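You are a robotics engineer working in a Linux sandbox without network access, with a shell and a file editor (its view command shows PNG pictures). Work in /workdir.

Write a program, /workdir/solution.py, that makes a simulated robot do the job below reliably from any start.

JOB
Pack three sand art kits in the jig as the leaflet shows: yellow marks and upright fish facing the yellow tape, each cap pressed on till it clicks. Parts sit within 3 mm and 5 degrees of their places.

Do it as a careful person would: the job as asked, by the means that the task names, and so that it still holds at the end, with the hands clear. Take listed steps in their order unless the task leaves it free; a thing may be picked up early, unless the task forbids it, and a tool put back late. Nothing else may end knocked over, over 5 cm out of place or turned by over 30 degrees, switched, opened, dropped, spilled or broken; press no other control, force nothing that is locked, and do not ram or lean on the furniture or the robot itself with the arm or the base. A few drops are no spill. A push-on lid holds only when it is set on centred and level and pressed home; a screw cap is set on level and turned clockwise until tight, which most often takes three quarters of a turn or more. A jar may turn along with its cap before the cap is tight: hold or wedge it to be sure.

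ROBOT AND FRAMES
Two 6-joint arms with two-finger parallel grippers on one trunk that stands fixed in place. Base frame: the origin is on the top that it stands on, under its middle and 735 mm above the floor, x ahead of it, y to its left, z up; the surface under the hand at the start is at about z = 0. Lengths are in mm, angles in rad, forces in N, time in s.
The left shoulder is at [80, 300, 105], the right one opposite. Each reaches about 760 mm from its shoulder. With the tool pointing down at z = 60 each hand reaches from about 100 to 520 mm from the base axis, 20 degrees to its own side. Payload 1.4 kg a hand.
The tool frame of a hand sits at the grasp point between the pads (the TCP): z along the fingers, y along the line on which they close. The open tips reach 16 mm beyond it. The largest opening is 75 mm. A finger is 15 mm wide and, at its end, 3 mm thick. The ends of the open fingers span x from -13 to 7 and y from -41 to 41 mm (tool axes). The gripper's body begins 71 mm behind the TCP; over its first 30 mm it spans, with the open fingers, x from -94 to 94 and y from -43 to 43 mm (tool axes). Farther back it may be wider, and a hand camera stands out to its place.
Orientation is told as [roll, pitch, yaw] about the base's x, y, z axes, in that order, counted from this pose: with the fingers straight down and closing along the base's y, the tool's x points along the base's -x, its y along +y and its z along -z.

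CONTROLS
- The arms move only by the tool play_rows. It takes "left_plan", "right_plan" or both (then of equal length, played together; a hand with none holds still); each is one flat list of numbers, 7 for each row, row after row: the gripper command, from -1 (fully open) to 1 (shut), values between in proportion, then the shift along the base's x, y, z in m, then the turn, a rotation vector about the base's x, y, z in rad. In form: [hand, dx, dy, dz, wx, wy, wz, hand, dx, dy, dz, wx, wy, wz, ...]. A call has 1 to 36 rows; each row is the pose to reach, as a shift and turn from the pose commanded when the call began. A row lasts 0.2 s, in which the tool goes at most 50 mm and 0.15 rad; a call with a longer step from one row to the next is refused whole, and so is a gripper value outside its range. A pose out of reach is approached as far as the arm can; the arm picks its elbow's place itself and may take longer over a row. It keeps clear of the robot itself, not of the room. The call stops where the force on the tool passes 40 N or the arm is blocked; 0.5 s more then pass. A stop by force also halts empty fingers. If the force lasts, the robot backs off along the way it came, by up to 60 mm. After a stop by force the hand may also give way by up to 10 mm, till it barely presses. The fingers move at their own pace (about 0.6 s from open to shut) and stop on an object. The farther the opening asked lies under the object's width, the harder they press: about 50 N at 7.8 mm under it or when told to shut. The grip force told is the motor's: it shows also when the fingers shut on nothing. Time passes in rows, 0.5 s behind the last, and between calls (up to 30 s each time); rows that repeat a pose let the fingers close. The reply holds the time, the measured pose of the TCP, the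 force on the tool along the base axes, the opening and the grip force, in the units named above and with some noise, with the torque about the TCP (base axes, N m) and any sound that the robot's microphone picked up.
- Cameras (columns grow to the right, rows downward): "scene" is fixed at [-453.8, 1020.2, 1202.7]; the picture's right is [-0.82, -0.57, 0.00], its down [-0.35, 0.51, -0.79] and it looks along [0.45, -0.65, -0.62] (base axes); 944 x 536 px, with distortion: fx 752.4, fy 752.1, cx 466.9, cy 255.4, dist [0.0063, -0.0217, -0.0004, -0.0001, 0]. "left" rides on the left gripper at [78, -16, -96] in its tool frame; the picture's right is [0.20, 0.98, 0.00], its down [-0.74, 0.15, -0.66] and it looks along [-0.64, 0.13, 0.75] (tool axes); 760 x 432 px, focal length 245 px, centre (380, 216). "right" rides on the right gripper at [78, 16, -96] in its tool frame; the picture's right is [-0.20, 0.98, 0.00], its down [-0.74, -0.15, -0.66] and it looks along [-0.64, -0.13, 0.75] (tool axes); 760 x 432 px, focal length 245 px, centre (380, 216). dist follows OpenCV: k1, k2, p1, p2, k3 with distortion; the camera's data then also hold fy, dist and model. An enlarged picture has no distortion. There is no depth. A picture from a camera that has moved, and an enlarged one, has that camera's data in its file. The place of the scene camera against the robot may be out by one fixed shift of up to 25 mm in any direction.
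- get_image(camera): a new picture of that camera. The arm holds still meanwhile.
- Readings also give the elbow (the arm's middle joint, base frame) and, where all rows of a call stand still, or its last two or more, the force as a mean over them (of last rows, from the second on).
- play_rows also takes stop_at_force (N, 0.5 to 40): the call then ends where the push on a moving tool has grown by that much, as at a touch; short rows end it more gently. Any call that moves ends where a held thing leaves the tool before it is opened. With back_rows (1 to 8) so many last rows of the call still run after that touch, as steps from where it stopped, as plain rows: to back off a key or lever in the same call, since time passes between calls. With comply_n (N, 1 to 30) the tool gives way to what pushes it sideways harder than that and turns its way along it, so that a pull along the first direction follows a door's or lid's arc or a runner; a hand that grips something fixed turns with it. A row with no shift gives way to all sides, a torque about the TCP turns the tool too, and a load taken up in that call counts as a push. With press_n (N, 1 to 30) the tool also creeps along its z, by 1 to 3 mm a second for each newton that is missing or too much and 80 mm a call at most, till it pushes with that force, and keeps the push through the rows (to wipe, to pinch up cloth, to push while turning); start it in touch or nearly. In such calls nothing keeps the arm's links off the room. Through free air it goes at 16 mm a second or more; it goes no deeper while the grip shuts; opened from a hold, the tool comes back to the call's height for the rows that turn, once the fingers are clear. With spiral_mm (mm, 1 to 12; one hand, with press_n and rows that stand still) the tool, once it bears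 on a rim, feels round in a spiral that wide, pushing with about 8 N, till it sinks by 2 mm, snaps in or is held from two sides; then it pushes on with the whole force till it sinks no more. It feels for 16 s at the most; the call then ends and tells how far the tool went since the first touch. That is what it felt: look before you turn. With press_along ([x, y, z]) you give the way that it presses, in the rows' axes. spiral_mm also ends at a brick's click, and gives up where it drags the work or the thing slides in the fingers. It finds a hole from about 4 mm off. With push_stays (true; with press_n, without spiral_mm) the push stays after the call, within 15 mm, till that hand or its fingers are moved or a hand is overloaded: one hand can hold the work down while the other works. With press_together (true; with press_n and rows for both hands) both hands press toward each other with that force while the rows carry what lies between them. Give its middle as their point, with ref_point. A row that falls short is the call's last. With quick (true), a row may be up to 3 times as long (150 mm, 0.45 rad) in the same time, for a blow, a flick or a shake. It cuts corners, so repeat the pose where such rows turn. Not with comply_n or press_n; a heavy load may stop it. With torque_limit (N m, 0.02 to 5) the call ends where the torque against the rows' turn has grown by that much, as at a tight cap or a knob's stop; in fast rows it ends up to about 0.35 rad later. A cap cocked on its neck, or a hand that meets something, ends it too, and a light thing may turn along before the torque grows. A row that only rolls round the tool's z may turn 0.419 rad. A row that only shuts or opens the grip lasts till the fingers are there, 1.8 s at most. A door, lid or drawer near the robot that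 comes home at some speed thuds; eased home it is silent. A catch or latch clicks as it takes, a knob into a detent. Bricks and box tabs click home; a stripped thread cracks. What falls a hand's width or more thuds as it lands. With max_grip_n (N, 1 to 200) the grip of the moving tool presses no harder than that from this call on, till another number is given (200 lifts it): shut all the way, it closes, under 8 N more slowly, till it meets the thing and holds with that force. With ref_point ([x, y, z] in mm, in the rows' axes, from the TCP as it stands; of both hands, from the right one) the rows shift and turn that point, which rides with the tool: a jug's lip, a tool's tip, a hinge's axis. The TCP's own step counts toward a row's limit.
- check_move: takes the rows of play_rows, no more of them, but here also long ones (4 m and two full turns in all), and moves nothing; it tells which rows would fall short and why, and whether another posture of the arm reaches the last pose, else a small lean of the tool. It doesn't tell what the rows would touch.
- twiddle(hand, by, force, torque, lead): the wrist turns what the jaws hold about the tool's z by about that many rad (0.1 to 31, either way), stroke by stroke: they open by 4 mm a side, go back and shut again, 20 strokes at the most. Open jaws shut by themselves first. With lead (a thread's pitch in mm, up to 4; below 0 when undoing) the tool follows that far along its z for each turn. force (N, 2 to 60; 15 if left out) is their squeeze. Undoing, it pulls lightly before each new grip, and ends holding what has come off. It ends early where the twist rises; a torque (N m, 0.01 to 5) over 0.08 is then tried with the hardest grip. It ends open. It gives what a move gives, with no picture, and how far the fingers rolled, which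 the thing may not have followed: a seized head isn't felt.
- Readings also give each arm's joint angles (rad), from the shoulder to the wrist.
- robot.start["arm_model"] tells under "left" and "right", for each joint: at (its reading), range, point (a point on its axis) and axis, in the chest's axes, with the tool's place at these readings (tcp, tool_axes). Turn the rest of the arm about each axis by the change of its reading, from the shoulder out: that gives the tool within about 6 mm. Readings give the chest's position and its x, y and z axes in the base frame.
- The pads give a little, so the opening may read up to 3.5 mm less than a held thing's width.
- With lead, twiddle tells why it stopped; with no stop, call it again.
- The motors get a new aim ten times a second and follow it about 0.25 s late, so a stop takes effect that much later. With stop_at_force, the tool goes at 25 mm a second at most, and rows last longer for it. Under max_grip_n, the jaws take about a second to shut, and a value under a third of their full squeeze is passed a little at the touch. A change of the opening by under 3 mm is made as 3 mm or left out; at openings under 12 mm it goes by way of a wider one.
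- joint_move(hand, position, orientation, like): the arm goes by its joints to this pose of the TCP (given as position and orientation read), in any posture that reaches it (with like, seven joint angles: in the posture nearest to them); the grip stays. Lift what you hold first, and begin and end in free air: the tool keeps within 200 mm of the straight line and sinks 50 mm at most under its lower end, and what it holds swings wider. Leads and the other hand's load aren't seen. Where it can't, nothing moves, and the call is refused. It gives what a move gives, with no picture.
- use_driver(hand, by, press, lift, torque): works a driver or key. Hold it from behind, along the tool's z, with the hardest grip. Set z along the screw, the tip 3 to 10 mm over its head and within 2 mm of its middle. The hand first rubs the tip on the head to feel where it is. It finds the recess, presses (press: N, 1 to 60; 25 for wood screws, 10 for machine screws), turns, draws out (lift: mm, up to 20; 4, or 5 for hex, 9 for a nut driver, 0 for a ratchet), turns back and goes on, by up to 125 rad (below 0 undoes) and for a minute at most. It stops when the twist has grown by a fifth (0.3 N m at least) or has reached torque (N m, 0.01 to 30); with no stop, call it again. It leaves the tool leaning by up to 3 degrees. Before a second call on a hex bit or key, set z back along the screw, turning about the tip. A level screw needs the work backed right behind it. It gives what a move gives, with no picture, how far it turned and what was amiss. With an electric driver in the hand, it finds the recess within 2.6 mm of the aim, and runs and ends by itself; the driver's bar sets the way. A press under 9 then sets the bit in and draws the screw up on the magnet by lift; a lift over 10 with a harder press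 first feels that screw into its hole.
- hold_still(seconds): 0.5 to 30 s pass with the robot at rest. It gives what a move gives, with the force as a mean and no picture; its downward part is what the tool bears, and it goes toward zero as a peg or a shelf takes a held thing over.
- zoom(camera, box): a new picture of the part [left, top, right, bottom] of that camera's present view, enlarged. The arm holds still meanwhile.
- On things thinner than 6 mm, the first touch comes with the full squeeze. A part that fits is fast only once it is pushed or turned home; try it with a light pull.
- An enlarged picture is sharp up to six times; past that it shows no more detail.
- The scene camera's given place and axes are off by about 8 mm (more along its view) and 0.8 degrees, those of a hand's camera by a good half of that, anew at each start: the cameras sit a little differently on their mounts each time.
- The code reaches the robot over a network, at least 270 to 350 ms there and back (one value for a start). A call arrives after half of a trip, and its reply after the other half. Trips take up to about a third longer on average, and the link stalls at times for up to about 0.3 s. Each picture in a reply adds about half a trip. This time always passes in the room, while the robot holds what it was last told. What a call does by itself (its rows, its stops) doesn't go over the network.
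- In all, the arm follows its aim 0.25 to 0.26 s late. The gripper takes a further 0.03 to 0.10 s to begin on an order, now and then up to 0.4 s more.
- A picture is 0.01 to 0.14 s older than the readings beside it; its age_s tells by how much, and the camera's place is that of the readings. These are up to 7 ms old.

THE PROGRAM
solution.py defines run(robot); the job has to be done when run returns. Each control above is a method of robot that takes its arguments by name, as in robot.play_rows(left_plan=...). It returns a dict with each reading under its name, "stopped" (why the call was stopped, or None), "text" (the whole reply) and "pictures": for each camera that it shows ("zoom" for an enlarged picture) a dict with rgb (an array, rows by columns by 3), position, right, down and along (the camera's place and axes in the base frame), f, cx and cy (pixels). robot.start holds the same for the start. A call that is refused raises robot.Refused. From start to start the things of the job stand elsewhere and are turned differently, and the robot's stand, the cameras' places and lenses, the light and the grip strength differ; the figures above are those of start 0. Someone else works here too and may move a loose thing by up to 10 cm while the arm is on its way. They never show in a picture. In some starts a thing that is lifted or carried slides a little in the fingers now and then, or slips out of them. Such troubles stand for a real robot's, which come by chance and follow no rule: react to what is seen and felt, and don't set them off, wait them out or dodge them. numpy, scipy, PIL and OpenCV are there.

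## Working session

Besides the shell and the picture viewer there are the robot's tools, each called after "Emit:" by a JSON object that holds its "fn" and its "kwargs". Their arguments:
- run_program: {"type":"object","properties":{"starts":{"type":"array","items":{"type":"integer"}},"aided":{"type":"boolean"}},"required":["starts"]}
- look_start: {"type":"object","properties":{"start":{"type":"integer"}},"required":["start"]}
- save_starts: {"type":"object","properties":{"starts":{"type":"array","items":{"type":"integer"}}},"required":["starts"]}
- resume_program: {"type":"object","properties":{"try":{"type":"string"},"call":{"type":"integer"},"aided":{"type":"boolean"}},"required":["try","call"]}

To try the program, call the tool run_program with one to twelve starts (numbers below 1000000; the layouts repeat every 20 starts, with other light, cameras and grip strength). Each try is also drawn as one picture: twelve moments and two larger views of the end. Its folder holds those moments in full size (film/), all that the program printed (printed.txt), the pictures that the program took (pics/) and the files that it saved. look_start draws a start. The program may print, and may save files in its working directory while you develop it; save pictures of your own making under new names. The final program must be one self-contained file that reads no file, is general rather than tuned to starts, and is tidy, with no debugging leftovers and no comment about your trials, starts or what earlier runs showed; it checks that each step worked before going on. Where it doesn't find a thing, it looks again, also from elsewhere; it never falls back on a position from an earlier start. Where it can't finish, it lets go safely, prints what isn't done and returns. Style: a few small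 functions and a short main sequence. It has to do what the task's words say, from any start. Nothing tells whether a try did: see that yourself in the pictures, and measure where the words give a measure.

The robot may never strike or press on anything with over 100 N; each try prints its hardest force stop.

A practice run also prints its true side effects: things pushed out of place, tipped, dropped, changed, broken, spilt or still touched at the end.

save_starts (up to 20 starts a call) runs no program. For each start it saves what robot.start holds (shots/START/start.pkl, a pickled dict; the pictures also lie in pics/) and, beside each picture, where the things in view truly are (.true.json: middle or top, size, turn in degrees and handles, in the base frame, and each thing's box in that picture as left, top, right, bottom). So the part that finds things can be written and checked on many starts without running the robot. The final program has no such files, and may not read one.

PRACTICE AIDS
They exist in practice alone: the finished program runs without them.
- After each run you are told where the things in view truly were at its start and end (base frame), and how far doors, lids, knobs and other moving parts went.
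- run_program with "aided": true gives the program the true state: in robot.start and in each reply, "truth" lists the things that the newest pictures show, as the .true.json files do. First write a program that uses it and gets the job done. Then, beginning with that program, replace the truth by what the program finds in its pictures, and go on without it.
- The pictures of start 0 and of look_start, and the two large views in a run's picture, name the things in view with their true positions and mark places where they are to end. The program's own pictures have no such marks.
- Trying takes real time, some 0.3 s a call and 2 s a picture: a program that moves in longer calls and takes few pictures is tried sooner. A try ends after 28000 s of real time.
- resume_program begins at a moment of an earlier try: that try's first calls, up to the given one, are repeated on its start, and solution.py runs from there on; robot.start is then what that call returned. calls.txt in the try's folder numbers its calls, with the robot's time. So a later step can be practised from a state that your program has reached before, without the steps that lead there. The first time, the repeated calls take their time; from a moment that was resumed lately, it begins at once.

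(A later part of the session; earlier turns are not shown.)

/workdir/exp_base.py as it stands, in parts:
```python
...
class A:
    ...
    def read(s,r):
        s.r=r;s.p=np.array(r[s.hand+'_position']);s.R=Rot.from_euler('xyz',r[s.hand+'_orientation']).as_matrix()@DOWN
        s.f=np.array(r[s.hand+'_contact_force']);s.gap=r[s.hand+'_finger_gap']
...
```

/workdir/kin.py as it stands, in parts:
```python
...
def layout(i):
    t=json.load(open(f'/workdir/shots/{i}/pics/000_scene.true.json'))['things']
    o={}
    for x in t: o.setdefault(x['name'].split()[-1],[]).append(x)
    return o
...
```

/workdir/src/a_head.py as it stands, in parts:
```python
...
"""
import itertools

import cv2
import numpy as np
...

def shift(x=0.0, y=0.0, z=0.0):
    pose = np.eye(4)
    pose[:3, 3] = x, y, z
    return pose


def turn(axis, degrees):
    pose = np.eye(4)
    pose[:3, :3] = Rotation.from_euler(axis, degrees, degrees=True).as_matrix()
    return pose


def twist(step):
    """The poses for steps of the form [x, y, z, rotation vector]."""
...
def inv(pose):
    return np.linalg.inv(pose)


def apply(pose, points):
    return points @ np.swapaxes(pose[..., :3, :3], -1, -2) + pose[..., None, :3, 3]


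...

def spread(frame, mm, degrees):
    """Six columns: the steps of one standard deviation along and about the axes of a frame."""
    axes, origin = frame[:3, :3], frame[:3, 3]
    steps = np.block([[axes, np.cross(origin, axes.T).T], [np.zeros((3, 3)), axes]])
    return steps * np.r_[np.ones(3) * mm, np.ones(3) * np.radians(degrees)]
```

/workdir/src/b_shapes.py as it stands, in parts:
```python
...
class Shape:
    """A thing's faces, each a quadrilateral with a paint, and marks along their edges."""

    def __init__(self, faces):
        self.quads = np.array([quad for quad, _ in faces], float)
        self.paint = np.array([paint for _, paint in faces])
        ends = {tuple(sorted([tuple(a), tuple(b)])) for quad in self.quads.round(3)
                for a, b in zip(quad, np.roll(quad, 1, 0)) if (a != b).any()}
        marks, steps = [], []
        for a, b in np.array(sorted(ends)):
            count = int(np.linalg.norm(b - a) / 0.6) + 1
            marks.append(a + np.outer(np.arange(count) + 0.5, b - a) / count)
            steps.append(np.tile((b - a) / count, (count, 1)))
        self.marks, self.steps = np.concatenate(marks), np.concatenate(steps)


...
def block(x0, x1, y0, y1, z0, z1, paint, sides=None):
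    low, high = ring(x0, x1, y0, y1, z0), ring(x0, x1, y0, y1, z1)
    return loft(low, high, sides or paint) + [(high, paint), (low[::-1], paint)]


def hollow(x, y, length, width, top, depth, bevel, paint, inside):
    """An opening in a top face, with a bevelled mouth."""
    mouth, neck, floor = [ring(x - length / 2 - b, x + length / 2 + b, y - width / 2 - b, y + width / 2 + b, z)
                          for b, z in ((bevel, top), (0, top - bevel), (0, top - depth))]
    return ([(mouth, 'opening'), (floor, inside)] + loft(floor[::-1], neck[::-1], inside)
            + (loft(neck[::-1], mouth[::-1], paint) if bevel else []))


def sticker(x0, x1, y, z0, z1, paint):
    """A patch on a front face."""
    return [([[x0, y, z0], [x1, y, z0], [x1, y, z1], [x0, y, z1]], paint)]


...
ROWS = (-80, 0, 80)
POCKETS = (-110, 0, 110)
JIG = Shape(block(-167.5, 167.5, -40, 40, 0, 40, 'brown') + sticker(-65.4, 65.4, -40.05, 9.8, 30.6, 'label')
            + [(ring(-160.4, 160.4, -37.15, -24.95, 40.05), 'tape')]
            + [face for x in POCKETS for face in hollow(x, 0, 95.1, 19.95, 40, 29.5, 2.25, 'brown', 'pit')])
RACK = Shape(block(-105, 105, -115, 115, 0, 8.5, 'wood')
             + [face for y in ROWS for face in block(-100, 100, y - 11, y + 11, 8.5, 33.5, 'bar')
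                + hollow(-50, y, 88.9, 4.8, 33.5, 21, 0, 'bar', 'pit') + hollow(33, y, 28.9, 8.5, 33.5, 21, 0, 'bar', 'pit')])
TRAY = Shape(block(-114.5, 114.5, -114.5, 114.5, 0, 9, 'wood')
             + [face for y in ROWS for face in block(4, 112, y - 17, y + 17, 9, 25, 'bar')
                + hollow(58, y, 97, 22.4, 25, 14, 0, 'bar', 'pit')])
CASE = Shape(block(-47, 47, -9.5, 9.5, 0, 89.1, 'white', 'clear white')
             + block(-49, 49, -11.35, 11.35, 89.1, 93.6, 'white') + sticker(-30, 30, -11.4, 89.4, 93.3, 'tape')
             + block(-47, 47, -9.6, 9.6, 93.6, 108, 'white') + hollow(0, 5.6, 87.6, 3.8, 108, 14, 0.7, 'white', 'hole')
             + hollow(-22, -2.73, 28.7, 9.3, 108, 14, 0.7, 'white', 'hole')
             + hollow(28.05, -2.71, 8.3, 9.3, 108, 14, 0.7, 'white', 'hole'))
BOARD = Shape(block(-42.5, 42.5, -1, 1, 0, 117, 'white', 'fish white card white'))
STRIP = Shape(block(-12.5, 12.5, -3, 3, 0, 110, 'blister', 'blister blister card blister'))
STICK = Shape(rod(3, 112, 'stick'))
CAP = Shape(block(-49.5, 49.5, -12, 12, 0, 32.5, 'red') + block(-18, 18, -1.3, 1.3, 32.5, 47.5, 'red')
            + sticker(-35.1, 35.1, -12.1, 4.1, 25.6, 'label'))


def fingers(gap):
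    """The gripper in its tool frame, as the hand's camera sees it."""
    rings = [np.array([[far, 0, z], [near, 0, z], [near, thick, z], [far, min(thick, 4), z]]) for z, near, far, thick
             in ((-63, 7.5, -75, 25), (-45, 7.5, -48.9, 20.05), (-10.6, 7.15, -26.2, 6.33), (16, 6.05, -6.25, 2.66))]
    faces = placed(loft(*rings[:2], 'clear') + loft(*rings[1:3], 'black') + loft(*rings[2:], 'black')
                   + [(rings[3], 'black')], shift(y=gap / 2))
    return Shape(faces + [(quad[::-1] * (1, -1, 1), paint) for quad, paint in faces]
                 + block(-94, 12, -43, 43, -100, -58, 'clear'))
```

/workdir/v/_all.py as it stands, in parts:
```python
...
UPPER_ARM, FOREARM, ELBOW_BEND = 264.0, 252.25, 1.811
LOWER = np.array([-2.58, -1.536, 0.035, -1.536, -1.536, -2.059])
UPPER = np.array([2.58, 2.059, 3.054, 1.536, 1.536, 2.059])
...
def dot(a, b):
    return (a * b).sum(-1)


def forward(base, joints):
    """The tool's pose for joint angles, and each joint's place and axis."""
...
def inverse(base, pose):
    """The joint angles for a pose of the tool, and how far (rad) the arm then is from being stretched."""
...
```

View /workdir/v/a.png

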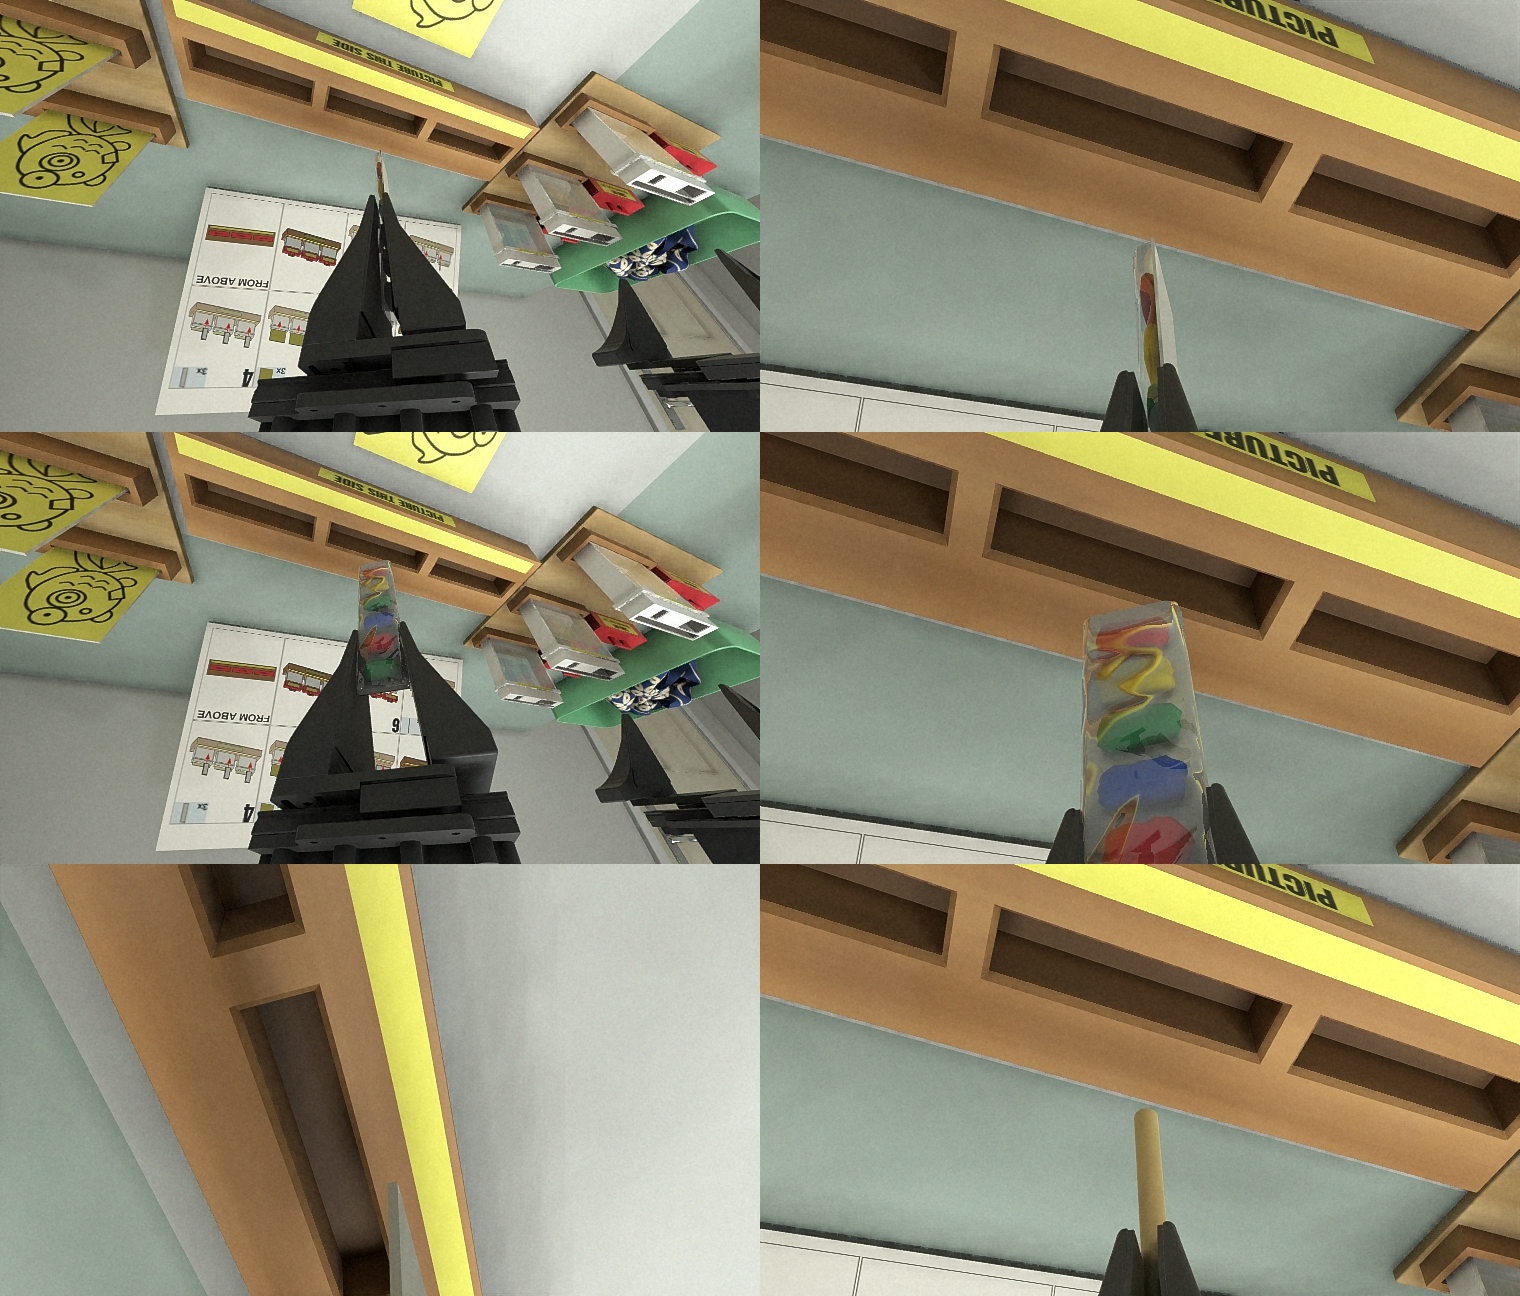

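```bash
cd /workdir; python3 - <<'E'
s=open('src/b_shapes.py').read()
s=s.replace('''    """A thing's faces, each a quadrilateral with a paint, and marks along their edges."""

    def __init__(self, faces):
        self.quads = np.array([quad for quad, _ in faces], float)
        self.paint = np.array([paint for _, paint in faces])
''','''    """A thing's faces, each a quadrilateral with a paint, marks along their edges, and the boxes
    (x0, x1, y0, y1, z0, z1) that it fills."""

    def __init__(self, faces, boxes=None):
        self.quads = np.array([quad for quad, _ in faces], float)
        self.paint = np.array([paint for _, paint in faces])
        self.bounds = np.c_[self.quads.min((0, 1)), self.quads.max((0, 1))]
        self.boxes = np.reshape(boxes or self.bounds, (-1, 3, 2))
''')
s=s.replace("""hollow(33, y, 28.9, 8.5, 33.5, 21, 0, 'bar', 'pit')])""","""hollow(33, y, 28.9, 8.5, 33.5, 21, 0, 'bar', 'pit')],
             [(-105, 105, -115, 115, 0, 8.5)] + [(-100, 100, y - 11, y + 11, 0, 33.5) for y in ROWS])""")
s=s.replace("""hollow(58, y, 97, 22.4, 25, 14, 0, 'bar', 'pit')])""","""hollow(58, y, 97, 22.4, 25, 14, 0, 'bar', 'pit')],
             [(-114.5, 114.5, -114.5, 114.5, 0, 9)] + [(4, 112, y - 17, y + 17, 0, 25) for y in ROWS])""")
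s=s.replace("""sticker(-35.1, 35.1, -12.1, 4.1, 25.6, 'label'))
""","""sticker(-35.1, 35.1, -12.1, 4.1, 25.6, 'label'),
            [(-49.5, 49.5, -12, 12, 0, 32.5), (-18, 18, -1.3, 1.3, 0, 47.5)])
LEAFLET = Shape(block(-211, 211, 0, 3, 0, 302, 'paper'), [(-211, 211, 0, 150, 0, 302)])
GREEN_BASKET = Shape(block(-89, 89, -148, 148, 0, 62, 'green'), [(-90, 90, -150, 150, 0, 75)])
GREY_BASKET = Shape(block(-111, 111, -147, 147, 0, 68, 'grey'), [(-112, 112, -150, 150, 0, 90)])
""")
s=s.replace("block(-94, 12, -43, 43, -100, -58, 'clear')","block(-94, 15, -43, 43, -100, -63, 'clear')")
open('src/b_shapes.py','w').write(s)
s=open('src/a_head.py').read()
s=s.replace("import itertools\n","import itertools\nfrom collections import namedtuple\n")
s=s.replace("""def shift(x=0.0, y=0.0, z=0.0):
    pose = np.eye(4)
    pose[:3, 3] = x, y, z
    return pose
""","""def shift(x=0.0, y=0.0, z=0.0):
    step = np.stack(np.broadcast_arrays(x, y, z), -1)
    pose = np.tile(np.eye(4), step.shape[:-1] + (1, 1))
    pose[..., :3, 3] = step
    return pose
""")
s=s[:s.index('def spread')]+'''def spread(frame, mm=1.0, degrees=np.degrees(1)):
    """Six columns: steps of these sizes along and about the axes of a frame."""
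    axes, origin = frame[:3, :3], frame[:3, 3]
    steps = np.block([[axes, np.cross(origin, axes.T).T], [np.zeros((3, 3)), axes]])
    return steps * np.r_[np.ones(3) * mm, np.ones(3) * np.radians(degrees)]


HERE, DOWN = np.eye(4), turn('y', 180)
'''
open('src/a_head.py','w').write(s)
E
cat > src/e_belief.py <<'E'


# ---------------------------------------------------------------- what is where

class Belief:
    """One Kalman filter over the poses of all frames: things, arms and cameras."""

    def __init__(self):
        self.frames, self.cov = [], np.zeros((0, 0))

    def slope(self, thing, viewer):
        """How a frame, as seen from another, moves along its own axes with each unknown."""
        slope = np.zeros((6, len(self.cov)))
        for frame, sign in ((thing, 1), (viewer, -1)):
            while frame:
                slope[:, frame.index] += sign * frame.screws()
                frame = frame.parent
        return spread(inv(thing.world())) @ slope

    def doubt(self, thing, viewer):
        slope = self.slope(thing, viewer)
        return np.linalg.cholesky(slope @ self.cov @ slope.T + np.diag([1e-4] * 3 + [1e-8] * 3))

    def learn(self, slope, found, weight):
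        """Takes in that slope @ unknowns was found to be `found`, with this inverse covariance."""
        shared = self.cov @ slope.T
        gain = shared @ inv(np.eye(len(found)) + weight @ slope @ shared) @ weight
        self.cov = self.cov - gain @ shared.T
        self.cov = (self.cov + self.cov.T) / 2
        step = gain @ found
        for frame in self.frames:
            frame.nudge(step[frame.index])


class Frame:
    """A pose on a parent frame, with six unknowns in the belief."""

    def __init__(self, belief, parent, local, doubt):
        self.belief, self.index = belief, slice(len(belief.cov), len(belief.cov) + 6)
        belief.frames.append(self)
        belief.cov = np.pad(belief.cov, (0, 6))
        self.put(parent, local, doubt)

    def put(self, parent, local, doubt):
        self.parent, self.local = parent, local
        self.belief.cov[self.index] = self.belief.cov[:, self.index] = 0
        self.loosen(doubt)

    def loosen(self, doubt):
        self.belief.cov[self.index, self.index] += doubt @ doubt.T

    def world(self):
        return self.parent.world() @ self.local if self.parent else self.local

    def screws(self):
        return spread(self.world())

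    def nudge(self, step):
        self.local = self.local @ twist(step)


class Joints(Frame):
    """An arm's six joints; the unknowns are the errors of their readings."""

    def __init__(self, belief, base):
        self.read, self.error = np.zeros(6), np.zeros(6)
        super().__init__(belief, base, None, np.diag(np.radians([1.5, 1.5, 1.5, 2.5, 2.5, 3])))

    def origin(self):
        return self.parent.local[:3, 3]

    def world(self):
        return forward(self.origin(), self.read + self.error)[0]

    def screws(self):
        _, places, axes = forward(self.origin(), self.read + self.error)
        return np.r_[np.cross(places, axes).T, axes.T]

    def nudge(self, step):
        self.error = self.error + step


class Thing(Frame):
    def __init__(self, belief, shape, parent, local, doubt):
        self.shape = shape
        super().__init__(belief, parent, local, doubt)
E
cat > src/f_room.py <<'E'


# ---------------------------------------------------------------- keeping clear

FINGER_BALLS = np.array([(x, radius, z, radius) for z, radius, row in (
    (13, 3, (-3.5, 3)), (7, 3.2, (-9.5, -3, 3.5)), (0, 4, (-14, -5, 3)), (-9, 5, (-20, -9, 2)), (-20, 6.5, (-27, -13, 1)),
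    (-33, 8.5, (-33, -16, -1)), (-48, 11, (-44, -23, -2)), (-68, 13, (-84, -58, -30, 3))) for x in row], float)
BODY_BALLS = np.array([(x, y, -81, 16) for x in (-82, -56, -28, 0) for y in (-28, 0, 28)]
                      + [(-44, 0, z, 34) for z in (-115, -145, -175)], float)
CAMERA_BALLS = np.array([(83, 15, -102, 19), (58, 11, -112, 11), (36, 7, -118, 11), (12, 3, -124, 11)], float)


def hand_balls(side, gap):
    """The gripper and its camera as balls (x, y, z, radius) in the tool frame; the fingers come last."""
    finger = FINGER_BALLS + (0, gap / 2, 0, 0)
    return np.vstack([CAMERA_BALLS * (1, -side, 1, 1), BODY_BALLS, finger, finger * (1, -1, 1, 1)])


def part_balls(shape, local):
    """A held part as balls in the tool frame."""
    radius = shape.bounds[1, 1]
    grid = itertools.product(*[np.linspace(low + radius, high - radius, int((high - low) / 18) + 1)
                               for low, high in shape.bounds])
    return np.array([(*point, radius) for point in apply(local, np.array(list(grid)))])


class Obstacles:
    """Some boxes that stand on the table."""

    def __init__(self, things):
        boxes = np.concatenate([boxes for boxes, _ in things])
        poses = np.concatenate([np.tile(pose, (len(boxes), 1, 1)) for boxes, pose in things])
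        self.half = (np.ptp(boxes, axis=2) / 2).astype(np.float32)
        self.into = inv(poses @ shift(*boxes.mean(2).T)).astype(np.float32)

    def distance(self, points):
        """How far each point is from the nearest box; below zero, it's inside."""
        flat = points.reshape(-1, 3).T.astype(np.float32)
        nearest = np.full(flat.shape[1], np.inf, np.float32)
        for into, half in zip(self.into, self.half):
            out = abs(into[:3, :3] @ flat + into[:3, 3:]) - half[:, None]
            nearest = np.minimum(nearest, np.sqrt((np.maximum(out, 0) ** 2).sum(0)) + np.minimum(out.max(0), 0))
        return nearest.reshape(points.shape[:-1])

    def clearance(self, origin, joints, balls):
        """For each posture, the least room round the arm and the balls that its tool carries."""
        tool, places, _ = forward(origin, joints)
        links = np.concatenate([places[:, 2:3] + (places[:, 3:4] - places[:, 2:3]) * np.linspace(0, 1, 6)[:, None],
                                places[:, 4:5]], 1)
        carried = apply(tool, balls[:, :3])
        points, radii = np.concatenate([carried, links], 1), np.r_[balls[:, 3], np.full(7, 38)]
        room = np.minimum(self.distance(points), points[..., 2]) - radii
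        upper = (places[:, 2:3] - places[:, 1:2]) / UPPER_ARM
        offset = carried - places[:, 1:2]
        own = np.linalg.norm(offset - upper * np.clip(dot(offset, upper), 0, UPPER_ARM)[..., None], axis=2)
        return np.minimum(room.min(1), (own - balls[:, 3] - 42).min(1))
E
cat > src/g_plan.py <<'E'


# ---------------------------------------------------------------- choosing grasps

Seat = namedtuple('Seat', 'parent local depth')    # a part rests here, and is free once risen by depth
HOVER = 7


class Kind:
    """A kind of part and the grasps that suit it: poses of the tool in the part's frame."""

    def __init__(self, name, shape, grasps, turns=(0,)):
        self.name, self.shape, self.turns = name, shape, np.array([turn('z', angle) for angle in turns])
        pose, width, cost = map(np.array, zip(*grasps))
        part = Obstacles([(shape.boxes, HERE)])
        body = np.vstack([CAMERA_BALLS * (1, 0, 1, 1), BODY_BALLS])
        fits = (part.distance(apply(pose, body[:, :3])) - body[:, 3]).min(1) > 3
        self.pose, self.width, self.cost = pose[fits], width[fits], cost[fits]
        finger = FINGER_BALLS[:, :3] * (1, 0, 1)
        self.lowest = (apply(self.pose, finger)[..., 2] - FINGER_BALLS[:, 3]).min(1)
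        backs = np.arange(20, 125, 5)
        gaps = part.distance(apply(self.pose[:, None] @ shift(z=-backs), finger)) - FINGER_BALLS[:, 3]
        self.standoff = backs[(gaps.min(2) > 8).argmax(1)]

    def opening(self, grasp):
        return self.width[grasp] + 28

    def sink(self, grasp, depth):
        """How deep the part can be brought into a seat before the fingers must let go."""
        return np.minimum(depth, self.lowest[grasp] - 6) if depth > 50 else depth + 0 * self.cost[grasp]


def face_grasps(width, half, xs, heights, leans, best_height):
    """Grasps on the front and back of an upright part whose foot stays in the camera's view."""
    for side, x, z, lean in itertools.product((0, 180), xs, heights, leans):
        pose = turn('z', side) @ shift(x, 0, z) @ turn('y', -lean) @ DOWN
        foot = apply(inv(pose) @ turn('z', side), np.array([[-half, 0, 0]]))[0]
        if 3 < np.degrees(np.arctan2(78 - foot[0], foot[2] + 96)) < 30.5:
            yield pose, width, abs(lean - 5) / 200 + abs(x) / 250 + abs(z - best_height) / 250


def tab_grasps():
    """Grasps on the side edges of a cap's tab, from the label's side."""
    for side, lean in itertools.product((90, -90), range(30, 80, 5)):
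        pose = shift(0, 2, 41.5) @ turn('x', lean) @ turn('z', side) @ DOWN @ shift(z=-16)
        yield pose, 36, 0.1


def end_grasps():
    """Grasps on the top and the open bottom of a cap that lies on its back."""
    for side, x, lean in itertools.product((0, 180), (-35, 35), (-30, -15, 0, 15, 30)):
        yield shift(x, 5, 16) @ turn('x', 90) @ turn('z', side) @ turn('y', -lean) @ DOWN @ shift(z=-16), 33, 0.2


LEANS = np.arange(-45, 76, 7.5)
CASES = Kind('case', CASE, face_grasps(23, 47, (-24, 0, 24), (88,), LEANS, 88))
BOARDS = Kind('board', BOARD, face_grasps(2, 42, (-30, 0, 30), (44, 52, 60, 72, 86, 100), LEANS, 72))
STRIPS = Kind('strip', STRIP, face_grasps(6, 12, (0,), (44, 52, 60, 72, 86, 100), LEANS, 72))
STICKS = Kind('stick', STICK, face_grasps(6, 3, (0,), (44, 52, 60, 72, 86), LEANS, 72), range(0, 360, 15))
CAPS = Kind('cap', CAP, [*face_grasps(24, 49, (-24, 0, 24), (28,), LEANS, 28), *tab_grasps(), *end_grasps()])


def ease(arm, kind, pose, depth, obstacles, placing):
    """For each grasp, from 0 to 1, how easily the arm takes or leaves a part at this pose with it;
    and how the part is best taken to be turned for that."""
    grasps = np.arange(len(kind.pose))
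    seated = pose @ kind.turns[:, None] @ kind.pose
    sink = kind.sink(grasps, depth)
    low = shift(z=depth - sink) @ seated
    back = low @ shift(z=-np.where(sink < depth, 20, kind.standoff))
    joints, margin = arm.solve(np.stack([low, back, shift(z=depth + HOVER) @ seated]))
    score = np.minimum(margin.min(0) / 0.14, 1.0) * (sink >= min(depth, 18))
    for width in np.unique(kind.width):
        able = (score > 0) & (kind.width == width)
        if able.any():
            balls = hand_balls(arm.side, width + 28)
            room = obstacles.clearance(arm.joints.origin(), joints[:, able].reshape(-1, 6), balls)
            score[able] = np.minimum(score[able], room.reshape(3, -1).min(0) / 5)
    return np.maximum(score.max(0), 0), score.argmax(0)
E
cat > p1.py <<'E'
from dev import *
from kin import layout
import sys
class FakeArm:
    def __init__(s,side):
        s.side=side;s.joints=s;s.o=np.array([60,300.*side,105])
    def origin(s): return s.o
    def solve(s,T):
        q,slack=inverse(s.o,T);return q,np.minimum(np.minimum(q-LOWER,UPPER-q).min(-1),slack)
ARMS=[FakeArm(1),FakeArm(-1)]
def anchors(i):
    L=layout(i);J=shift(*L['jig'][0]['centre'][:2])@turn('z',L['jig'][0]['yaw'])
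    R=shift(L['strip'][1]['centre'][0],L['strip'][1]['centre'][1]+33)@turn('z',-90)
    c=L['case'][1];T=shift(*c['centre'][:2])@turn('z',c['yaw'])@shift(-58)
    caps=[shift(*c['centre'])@turn('z',c['yaw'])@turn('x',-c['tilt'])@shift(z=-24) for c in L['cap']]
    return J,R,T,caps
def fixed(i):
    J,R,T,caps=anchors(i);o=shift(R[0,3]-295,R[1,3]+425);B=lambda *b:np.reshape(b,(1,3,2))
    return [(JIG.boxes,J),(RACK.boxes,R),(TRAY.boxes,T),(LEAFLET.boxes,o@shift(455,-110)@turn('z',-90)@turn('x',-30)),
     (GREEN_BASKET.boxes,o@shift(369,449)@turn('z',-90)),(GREY_BASKET.boxes,o@shift(369,-672)@turn('z',-90)),
     (B(-150,48,-48,48,0,70),HERE),(B(-150,25,-30,30,0,800),HERE),(B(20,100,260,340,0,130),HERE),(B(20,100,-340,-260,0,130),HERE)]
SL={'board':(-50,shift(0,5.6,2)),'strip':(33,shift(-22,-2.73,2)),'stick':(85,shift(28,-2.7,2))}
if __name__=='__main__':
  print([(k.name,len(k.pose)) for k in(CASES,BOARDS,STRIPS,STICKS,CAPS)])
  for i in range(20):
    J,R,T,caps=anchors(i);F=fixed(i)+[(CAP.boxes,c) for c in caps];t0=time.time();line=f'{i:2d} '
    for K in (CASES,BOARDS,STRIPS,STICKS):
        if K is CASES:
            src=[T@shift(58,y,11) for y in ROWS];dst=[J@shift(x,0,10.5) for x in POCKETS];d0,d1=14,29.5;O=F+[(RACK.boxes*0+[[-95,90],[-85,85],[0,130]],R)];Od=O+[(CASE.boxes,p) for p in src]
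        else:
            src=[R@shift(SL[K.name][0],y,12) for y in ROWS];dst=[J@shift(x,0,10.5)@SL[K.name][1] for x in POCKETS];d0,d1=21.5,106
            O=F+[(CASE.boxes,J@shift(x,0,10.5)) for x in POCKETS]
            if K is BOARDS: O=O+[(STRIP.boxes,R@shift(33,y,12)) for y in ROWS]
            if K is not STICKS: O=O+[(STICK.boxes,R@shift(85,y,12)) for y in ROWS]
            if K is not BOARDS: O=O+[(BOARD.boxes,J@shift(x,5.6,12.5)) for x in POCKETS]
            Od=O
        Qs=np.array([np.concatenate([ease(a,K,p,d0,Obstacles(O+[(K.shape.boxes,q) for q in src[k+1:]]),False)[0] for a in ARMS]) for k,p in enumerate(src)])
        Qd=np.array([np.concatenate([ease(a,K,p,d1,Obstacles(Od),True)[0] for a in ARMS]) for p in dst])
        E=np.minimum(Qs[:,None],Qd[None]).max(2)
        direct=max(min(E[r,p[r]] for r in range(3)) for p in itertools.permutations(range(3)))
        line+=f'| {K.name} {direct:.2f} near {E[0].min():.2f} src {Qs.max(1).min():.2f} dst {Qd.max(1).min():.2f} '
    print(line,'%.1fs'%(time.time()-t0))
E
python3 p1.py
```

```text
[('case', 48), ('board', 240), ('strip', 132), ('stick', 110), ('cap', 122)]
 0 | case 0.00 near 0.00 src 1.00 dst 1.00 | board 0.30 near 0.30 src 0.62 dst 1.00 | strip 0.58 near 0.58 src 1.00 dst 0.72 | stick 1.00 near 1.00 src 1.00 dst 1.00  0.7s
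 1 | case 1.00 near 0.83 src 1.00 dst 1.00 | board 0.00 near 0.00 src 1.00 dst 0.77 | strip 0.00 near 0.00 src 1.00 dst 0.56 | stick 1.00 near 1.00 src 1.00 dst 1.00  0.7s
 2 | case 1.00 near 1.00 src 1.00 dst 1.00 | board 0.69 near 0.45 src 1.00 dst 0.87 | strip 0.41 near 0.41 src 1.00 dst 1.00 | stick 1.00 near 1.00 src 1.00 dst 1.00  0.8s
 3 | case 0.46 near 0.11 src 1.00 dst 1.00 | board 0.00 near 0.00 src 1.00 dst 1.00 | strip 0.20 near 0.20 src 1.00 dst 1.00 | stick 1.00 near 1.00 src 1.00 dst 1.00  0.8s
 4 | case 0.86 near 0.86 src 1.00 dst 1.00 | board 0.00 near 0.00 src 1.00 dst 1.00 | strip 0.22 near 0.22 src 1.00 dst 0.69 | stick 1.00 near 1.00 src 1.00 dst 1.00  0.7s
 5 | case 0.80 near 0.00 src 1.00 dst 0.95 | board 0.00 near 0.00 src 1.00 dst 0.00 | strip 0.00 near 0.00 src 1.00 dst 0.00 | stick 1.00 near 1.00 src 1.00 dst 1.00  0.8s
 6 | case 0.55 near 0.63 src 1.00 dst 1.00 | board 0.00 near 0.00 src 1.00 dst 0.37 | strip 0.00 near 0.00 src 1.00 dst 1.00 | stick 1.00 near 1.00 src 1.00 dst 1.00  0.8s
 7 | case 0.00 near 1.00 src 1.00 dst 1.00 | board 0.00 near 0.00 src 1.00 dst 0.83 | strip 0.00 near 0.00 src 1.00 dst 1.00 | stick 1.00 near 1.00 src 1.00 dst 1.00  0.8s
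 8 | case 0.42 near 0.42 src 1.00 dst 1.00 | board 0.01 near 0.01 src 1.00 dst 1.00 | strip 0.04 near 0.04 src 1.00 dst 1.00 | stick 1.00 near 1.00 src 1.00 dst 1.00  0.8s
 9 | case 0.85 near 0.85 src 1.00 dst 0.85 | board 0.00 near 0.00 src 1.00 dst 0.00 | strip 0.00 near 0.00 src 1.00 dst 0.63 | stick 1.00 near 1.00 src 1.00 dst 1.00  0.9s
10 | case 0.91 near 0.91 src 1.00 dst 1.00 | board 0.03 near 0.00 src 1.00 dst 1.00 | strip 0.00 near 0.00 src 1.00 dst 1.00 | stick 1.00 near 1.00 src 1.00 dst 1.00  0.7s
11 | case 0.05 near 0.00 src 1.00 dst 1.00 | board 0.57 near 0.52 src 1.00 dst 0.57 | strip 0.88 near 0.88 src 1.00 dst 0.88 | stick 1.00 near 1.00 src 1.00 dst 1.00  0.7s
12 | case 0.80 near 0.92 src 1.00 dst 1.00 | board 0.00 near 0.00 src 1.00 dst 0.00 | strip 0.00 near 0.00 src 1.00 dst 0.47 | stick 1.00 near 1.00 src 1.00 dst 1.00  0.8s
13 | case 0.82 near 0.88 src 1.00 dst 1.00 | board 0.00 near 0.00 src 1.00 dst 0.00 | strip 0.00 near 0.00 src 1.00 dst 0.31 | stick 1.00 near 1.00 src 1.00 dst 1.00  0.8s
14 | case 1.00 near 1.00 src 1.00 dst 1.00 | board 0.00 near 0.00 src 1.00 dst 1.00 | strip 0.00 near 0.00 src 1.00 dst 1.00 | stick 1.00 near 1.00 src 1.00 dst 1.00  0.7s
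15 | case 0.00 near 0.00 src 1.00 dst 1.00 | board 0.56 near 0.52 src 1.00 dst 1.00 | strip 1.00 near 1.00 src 1.00 dst 1.00 | stick 1.00 near 1.00 src 1.00 dst 1.00  0.7s
16 | case 0.36 near 0.36 src 1.00 dst 1.00 | board 0.84 near 0.35 src 1.00 dst 0.84 | strip 1.00 near 1.00 src 1.00 dst 1.00 | stick 1.00 near 1.00 src 1.00 dst 1.00  0.7s
17 | case 0.76 near 0.40 src 1.00 dst 1.00 | board 0.00 near 0.00 src 1.00 dst 0.00 | strip 0.00 near 0.00 src 1.00 dst 0.00 | stick 1.00 near 1.00 src 1.00 dst 1.00  0.8s
18 | case 0.00 near 0.00 src 1.00 dst 1.00 | board 0.35 near 0.35 src 1.00 dst 0.35 | strip 0.56 near 0.56 src 1.00 dst 0.56 | stick 1.00 near 1.00 src 1.00 dst 1.00  0.7s
19 | case 0.79 near 0.98 src 1.00 dst 1.00 | board 0.00 near 0.00 src 1.00 dst 0.15 | strip 0.00 near 0.00 src 1.00 dst 0.92 | stick 1.00 near 1.00 src 1.00 dst 1.00  0.8s
```

```bash
cd /workdir; python3 - <<'E'
s=open('src/g_plan.py').read()
i=s.index('def ease')
s=s[:i]+'''def entry(arm, pose, depth, sink, tilt):
    """The pose of a part that is sunk so far in its seat.  At the mouth it leans toward the arm's
    shoulder, which lets the arm reach higher; deeper in, it stands nearly upright."""
    mouth = pose[..., :3, 3] + UP * depth
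    axis = np.cross(mouth - arm.joints.origin(), UP)
    angle = np.radians(tilt) * np.interp(sink, (3, 12, 22, 45), (1, 0.65, 0.3, 0.1))
    step = np.zeros(np.broadcast_shapes(axis.shape[:-1], np.shape(sink)) + (6,))
    step[..., :3], step[..., 3:] = mouth, axis / np.linalg.norm(axis, axis=-1, keepdims=True) * angle[..., None]
    return twist(step) @ shift(*np.moveaxis(-pose[..., :3, 3], -1, 0)) @ pose @ shift(z=-np.asarray(sink))


def ease(arm, kind, pose, depth, obstacles, tilt):
    """For each grasp, from 0 to 1, how easily the arm takes or leaves a part at this pose with it;
    and how the part is best taken to be turned for that."""
    grasps = np.arange(len(kind.pose))
    pose = pose @ kind.turns[:, None]
    sink = kind.sink(grasps, depth)
    low, middle, high = [entry(arm, pose, depth, d, tilt) @ kind.pose for d in (sink, np.minimum(sink, 22), -HOVER)]
    back = shift(z=12) @ low if depth > 50 else low @ shift(z=-kind.standoff)
    joints, margin = arm.solve(np.stack([low, back, high, middle]))
    score = np.minimum(margin.min(0) / 0.1, 1.0) * (sink >= min(depth, 18))
    for width in np.unique(kind.width):
        able = (score > 0) & (kind.width == width)
        if able.any():
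            balls = hand_balls(arm.side, width + 28)
            room = obstacles.clearance(arm.joints.origin(), joints[:3, able].reshape(-1, 6), balls)
            score[able] = np.minimum(score[able], room.reshape(3, -1).min(0) / 5)
    return np.maximum(score.max(0), 0), score.argmax(0)
'''
open('src/g_plan.py','w').write(s)
s=open('p1.py').read()
s=s.replace("]),False)[0]","]),0)[0]").replace("Obstacles(Od),True)[0]","Obstacles(Od),float(sys.argv[1]))[0]")
open('p1.py','w').write(s)
E
python3 p1.py 12
```

```text
[('case', 48), ('board', 240), ('strip', 132), ('stick', 110), ('cap', 122)]Traceback (most recent call last):
  File "/workdir/p1.py", line 37, in <module>
    Qs=np.array([np.concatenate([ease(a,K,p,d0,Obstacles(O+[(K.shape.boxes,q) for q in src[k+1:]]),0)[0] for a in ARMS]) for k,p in enumerate(src)])
                                 ~~~~^^^^^^^^^^^^^^^^^^^^^^^^^^^^^^^^^^^^^^^^^^^^^^^^^^^^^^^^^^^^^^^^
  File "/workdir/v/_all.py", line 610, in ease
    low, middle, high = [entry(arm, pose, depth, d, tilt) @ kind.pose for d in (sink, np.minimum(sink, 22), -HOVER)]
                         ~~~~~^^^^^^^^^^^^^^^^^^^^^^^^^^^
  File "/workdir/v/_all.py", line 601, in entry
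    return twist(step) @ shift(*np.moveaxis(-pose[..., :3, 3], -1, 0)) @ pose @ shift(z=-np.asarray(sink))
           ~~~~~^^^^^^
  File "/workdir/v/_all.py", line 35, in twist
    pose[..., :3, :3] = Rotation.from_rotvec(step[..., 3:]).as_matrix()
                        ~~~~~~~~~~~~~~~~~~~~^^^^^^^^^^^^^^^
  File "scipy/spatial/transform/_rotation.pyx", line 1280, in scipy.spatial.transform._rotation.Rotation.from_rotvec
ValueError: Expected `rot_vec` to have shape (3,) or (N, 3), got (1, 48, 3)
```

```bash
cd /workdir; python3 - <<'E'
s=open('src/a_head.py').read()
s=s.replace("pose[..., :3, :3] = Rotation.from_rotvec(step[..., 3:]).as_matrix()","pose[..., :3, :3] = Rotation.from_rotvec(step[..., 3:].reshape(-1, 3)).as_matrix().reshape(step.shape[:-1] + (3, 3))")
open('src/a_head.py','w').write(s)
E
python3 p1.py 12
```

```text
[('case', 48), ('board', 240), ('strip', 132), ('stick', 110), ('cap', 122)]
 0 | case 0.00 near 0.00 src 1.00 dst 1.00 | board 0.87 near 0.85 src 0.87 dst 1.00 | strip 1.00 near 1.00 src 1.00 dst 1.00 | stick 1.00 near 1.00 src 1.00 dst 1.00  0.8s
 1 | case 1.00 near 1.00 src 1.00 dst 1.00 | board 0.15 near 0.00 src 1.00 dst 1.00 | strip 0.25 near 0.14 src 1.00 dst 1.00 | stick 1.00 near 1.00 src 1.00 dst 1.00  0.8s
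 2 | case 1.00 near 1.00 src 1.00 dst 1.00 | board 1.00 near 1.00 src 1.00 dst 1.00 | strip 1.00 near 1.00 src 1.00 dst 1.00 | stick 1.00 near 1.00 src 1.00 dst 1.00  1.0s
 3 | case 1.00 near 0.71 src 1.00 dst 1.00 | board 1.00 near 0.72 src 1.00 dst 1.00 | strip 1.00 near 1.00 src 1.00 dst 1.00 | stick 1.00 near 1.00 src 1.00 dst 1.00  1.0s
 4 | case 1.00 near 1.00 src 1.00 dst 1.00 | board 0.95 near 0.81 src 1.00 dst 1.00 | strip 1.00 near 1.00 src 1.00 dst 1.00 | stick 1.00 near 1.00 src 1.00 dst 1.00  1.0s
 5 | case 1.00 near 0.46 src 1.00 dst 1.00 | board 1.00 near 1.00 src 1.00 dst 1.00 | strip 0.54 near 0.54 src 1.00 dst 1.00 | stick 1.00 near 1.00 src 1.00 dst 1.00  1.0s
 6 | case 0.97 near 1.00 src 1.00 dst 1.00 | board 0.73 near 0.23 src 1.00 dst 1.00 | strip 0.12 near 0.00 src 1.00 dst 1.00 | stick 1.00 near 1.00 src 1.00 dst 1.00  0.9s
 7 | case 0.24 near 1.00 src 1.00 dst 1.00 | board 0.27 near 0.12 src 1.00 dst 1.00 | strip 0.00 near 0.00 src 1.00 dst 1.00 | stick 1.00 near 1.00 src 1.00 dst 1.00  0.9s
 8 | case 1.00 near 1.00 src 1.00 dst 1.00 | board 1.00 near 0.72 src 1.00 dst 1.00 | strip 0.93 near 0.10 src 1.00 dst 1.00 | stick 1.00 near 1.00 src 1.00 dst 1.00  1.0s
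 9 | case 1.00 near 1.00 src 1.00 dst 1.00 | board 0.00 near 0.00 src 1.00 dst 1.00 | strip 0.09 near 0.09 src 1.00 dst 1.00 | stick 1.00 near 1.00 src 1.00 dst 1.00  1.0s
10 | case 1.00 near 1.00 src 1.00 dst 1.00 | board 0.97 near 0.36 src 1.00 dst 1.00 | strip 0.12 near 0.00 src 1.00 dst 1.00 | stick 1.00 near 1.00 src 1.00 dst 1.00  0.9s
11 | case 0.99 near 0.75 src 1.00 dst 1.00 | board 0.93 near 0.87 src 1.00 dst 1.00 | strip 1.00 near 1.00 src 1.00 dst 1.00 | stick 1.00 near 1.00 src 1.00 dst 1.00  1.0s
12 | case 1.00 near 1.00 src 1.00 dst 1.00 | board 0.40 near 0.00 src 1.00 dst 1.00 | strip 0.00 near 0.00 src 1.00 dst 1.00 | stick 1.00 near 1.00 src 1.00 dst 1.00  1.0s
13 | case 1.00 near 1.00 src 1.00 dst 1.00 | board 0.57 near 0.23 src 1.00 dst 1.00 | strip 0.12 near 0.00 src 1.00 dst 1.00 | stick 1.00 near 1.00 src 1.00 dst 1.00  1.0s
14 | case 1.00 near 1.00 src 1.00 dst 1.00 | board 0.00 near 0.00 src 1.00 dst 1.00 | strip 0.00 near 0.00 src 1.00 dst 1.00 | stick 1.00 near 1.00 src 1.00 dst 1.00  0.9s
15 | case 0.11 near 0.00 src 1.00 dst 1.00 | board 0.87 near 0.85 src 1.00 dst 1.00 | strip 1.00 near 1.00 src 1.00 dst 1.00 | stick 1.00 near 1.00 src 1.00 dst 1.00  0.8s
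16 | case 1.00 near 1.00 src 1.00 dst 1.00 | board 1.00 near 0.87 src 1.00 dst 1.00 | strip 1.00 near 1.00 src 1.00 dst 1.00 | stick 1.00 near 1.00 src 1.00 dst 1.00  1.0s
17 | case 1.00 near 1.00 src 1.00 dst 1.00 | board 0.93 near 0.60 src 1.00 dst 1.00 | strip 0.00 near 0.00 src 1.00 dst 1.00 | stick 1.00 near 1.00 src 1.00 dst 1.00  1.0s
18 | case 0.32 near 0.32 src 1.00 dst 1.00 | board 0.93 near 0.85 src 1.00 dst 1.00 | strip 1.00 near 1.00 src 1.00 dst 1.00 | stick 1.00 near 1.00 src 1.00 dst 1.00  0.9s
19 | case 1.00 near 1.00 src 1.00 dst 1.00 | board 0.52 near 0.12 src 1.00 dst 1.00 | strip 0.12 near 0.00 src 1.00 dst 1.00 | stick 1.00 near 1.00 src 1.00 dst 1.00  1.0s
```

```bash
cd /workdir; python3 - <<'E'
s=open('src/g_plan.py').read()
s=s.replace('''def face_grasps(width, half, xs, heights, leans, best_height):
    """Grasps on the front and back of an upright part whose foot stays in the camera's view."""
    for side, x, z, lean in itertools.product((0, 180), xs, heights, leans):''','''def upright_grasps(sides, width, half, xs, heights, best_height, cost=0):
    """Grasps from above on an upright part that leave its foot in the camera's view."""
    for side, x, z, lean in itertools.product(sides, xs, heights, np.arange(-45, 76, 7.5)):''')
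s=s.replace("yield pose, width, abs(lean - 5) / 200","yield pose, width, cost + abs(lean - 5) / 200")
i=s.index("LEANS = ");j=s.index("def entry")
s=s[:i]+'''FACES, EDGES, HEIGHTS = (0, 180), (90, 270), (44, 52, 60, 72, 86, 100)
CASES = Kind('case', CASE, upright_grasps(FACES, 23, 47, (-24, 0, 24), (88,), 88))
BOARDS = Kind('board', BOARD, upright_grasps(FACES, 2, 42, (-32, -16, 0, 16, 32), HEIGHTS, 72))
STRIPS = Kind('strip', STRIP, [*upright_grasps(FACES, 6, 12, (0,), HEIGHTS, 72),
                               *upright_grasps(EDGES, 25, 3, (0,), HEIGHTS, 72, 0.15)])
STICKS = Kind('stick', STICK, upright_grasps((0,), 6, 3, (0,), HEIGHTS[:5], 72), range(0, 360, 15))
CAPS = Kind('cap', CAP, [*upright_grasps(FACES, 24, 49, (-24, 0, 24), (28,), 28), *tab_grasps(), *end_grasps()])


'''+s[j:]
open('src/g_plan.py','w').write(s)
E
cat > p2.py <<'E'
from p1 import *
for i in range(20):
    J,R,T,caps=anchors(i);F=fixed(i)+[(CAP.boxes,c) for c in caps];line=f'{i:2d} '
    for K in (BOARDS,STRIPS):
        src=[R@shift(SL[K.name][0],y,12)@turn('z',a) for a in(0,180) for y in ROWS];dst=[J@shift(x,0,10.5)@SL[K.name][1] for x in POCKETS];d0,d1=21.5,106
        O=F+[(CASE.boxes,J@shift(x,0,10.5)) for x in POCKETS]
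        if K is BOARDS: O=O+[(STRIP.boxes,R@shift(33,y,12)) for y in ROWS]
        O=O+[(STICK.boxes,R@shift(85,y,12)) for y in ROWS]
        if K is not BOARDS: O=O+[(BOARD.boxes,J@shift(x,5.6,12.5)) for x in POCKETS]
        Qs=np.array([np.concatenate([ease(a,K,p,d0,Obstacles(O+[(K.shape.boxes,q) for j,q in enumerate(src[:3]) if j!=k%3]),0)[0] for a in ARMS]) for k,p in enumerate(src)])
        Qd=np.array([np.concatenate([ease(a,K,p,d1,Obstacles(O),12)[0] for a in ARMS]) for p in dst])
        E=np.minimum(Qs[:,None],Qd[None]).max(2);S=np.minimum(Qs[:,None],Qs[None]).max(2)
        direct=max(min(E[r,p[r]] for r in range(3)) for p in itertools.permutations(range(3)))
        f=lambda x:''.join(str(min(9,int(10*v))) for v in x)
        line+=f'| {K.name} {direct:.2f} '+' '.join(f(E[:3,p])+'/'+f(E[3:,p]) for p in range(3))+' flip '+f(np.diag(S[:3,3:]))
    print(line)
E
python3 p2.py
```

```text
 0 | board 1.00 999/687 999/298 999/277 flip 298| strip 1.00 999/999 999/999 999/999 flip 044
 1 | board 0.11 001/999 740/999 999/999 flip 031| strip 0.25 176/999 200/999 999/233 flip 599
 2 | board 1.00 999/999 999/999 999/950 flip 040| strip 1.00 999/982 999/999 999/999 flip 991
 3 | board 1.00 898/999 999/999 999/999 flip 298| strip 1.00 999/999 999/999 999/999 flip 044
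 4 | board 1.00 999/999 999/999 999/798 flip 298| strip 1.00 999/999 999/999 999/999 flip 044
 5 | board 1.00 993/980 999/300 999/000 flip 000| strip 0.54 550/980 999/000 999/000 flip 295
 6 | board 0.77 277/999 798/999 999/999 flip 298| strip 0.12 001/999 549/999 999/999 flip 044
 7 | board 0.27 155/999 298/999 287/999 flip 298| strip 0.03 001/999 039/999 069/999 flip 044
 8 | board 1.00 998/999 999/999 999/999 flip 298| strip 0.93 139/999 999/999 999/999 flip 044
 9 | board 0.00 999/999 000/999 300/999 flip 000| strip 0.09 989/999 223/999 000/999 flip 900
10 | board 0.97 977/999 398/999 899/999 flip 298| strip 0.12 001/999 149/999 999/999 flip 044
11 | board 1.00 999/698 999/298 899/155 flip 298| strip 1.00 999/999 999/059 999/233 flip 044
12 | board 0.40 032/799 387/999 798/999 flip 298| strip 0.00 000/999 034/999 999/999 flip 044
13 | board 0.60 255/999 798/999 899/899 flip 298| strip 0.12 001/999 779/999 999/999 flip 044
14 | board 0.00 000/999 999/999 999/994 flip 040| strip 0.00 000/940 944/950 999/999 flip 991
15 | board 1.00 999/187 999/298 999/155 flip 298| strip 1.00 999/036 999/559 999/444 flip 044
16 | board 1.00 999/798 999/298 899/054 flip 298| strip 1.00 999/999 999/039 999/221 flip 044
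17 | board 1.00 799/899 999/798 999/354 flip 298| strip 0.20 110/999 999/999 999/234 flip 044
18 | board 1.00 999/587 999/298 999/277 flip 298| strip 1.00 999/459 999/069 999/237 flip 044
19 | board 0.52 154/999 798/999 999/999 flip 298| strip 0.12 001/999 889/999 999/999 flip 044
```

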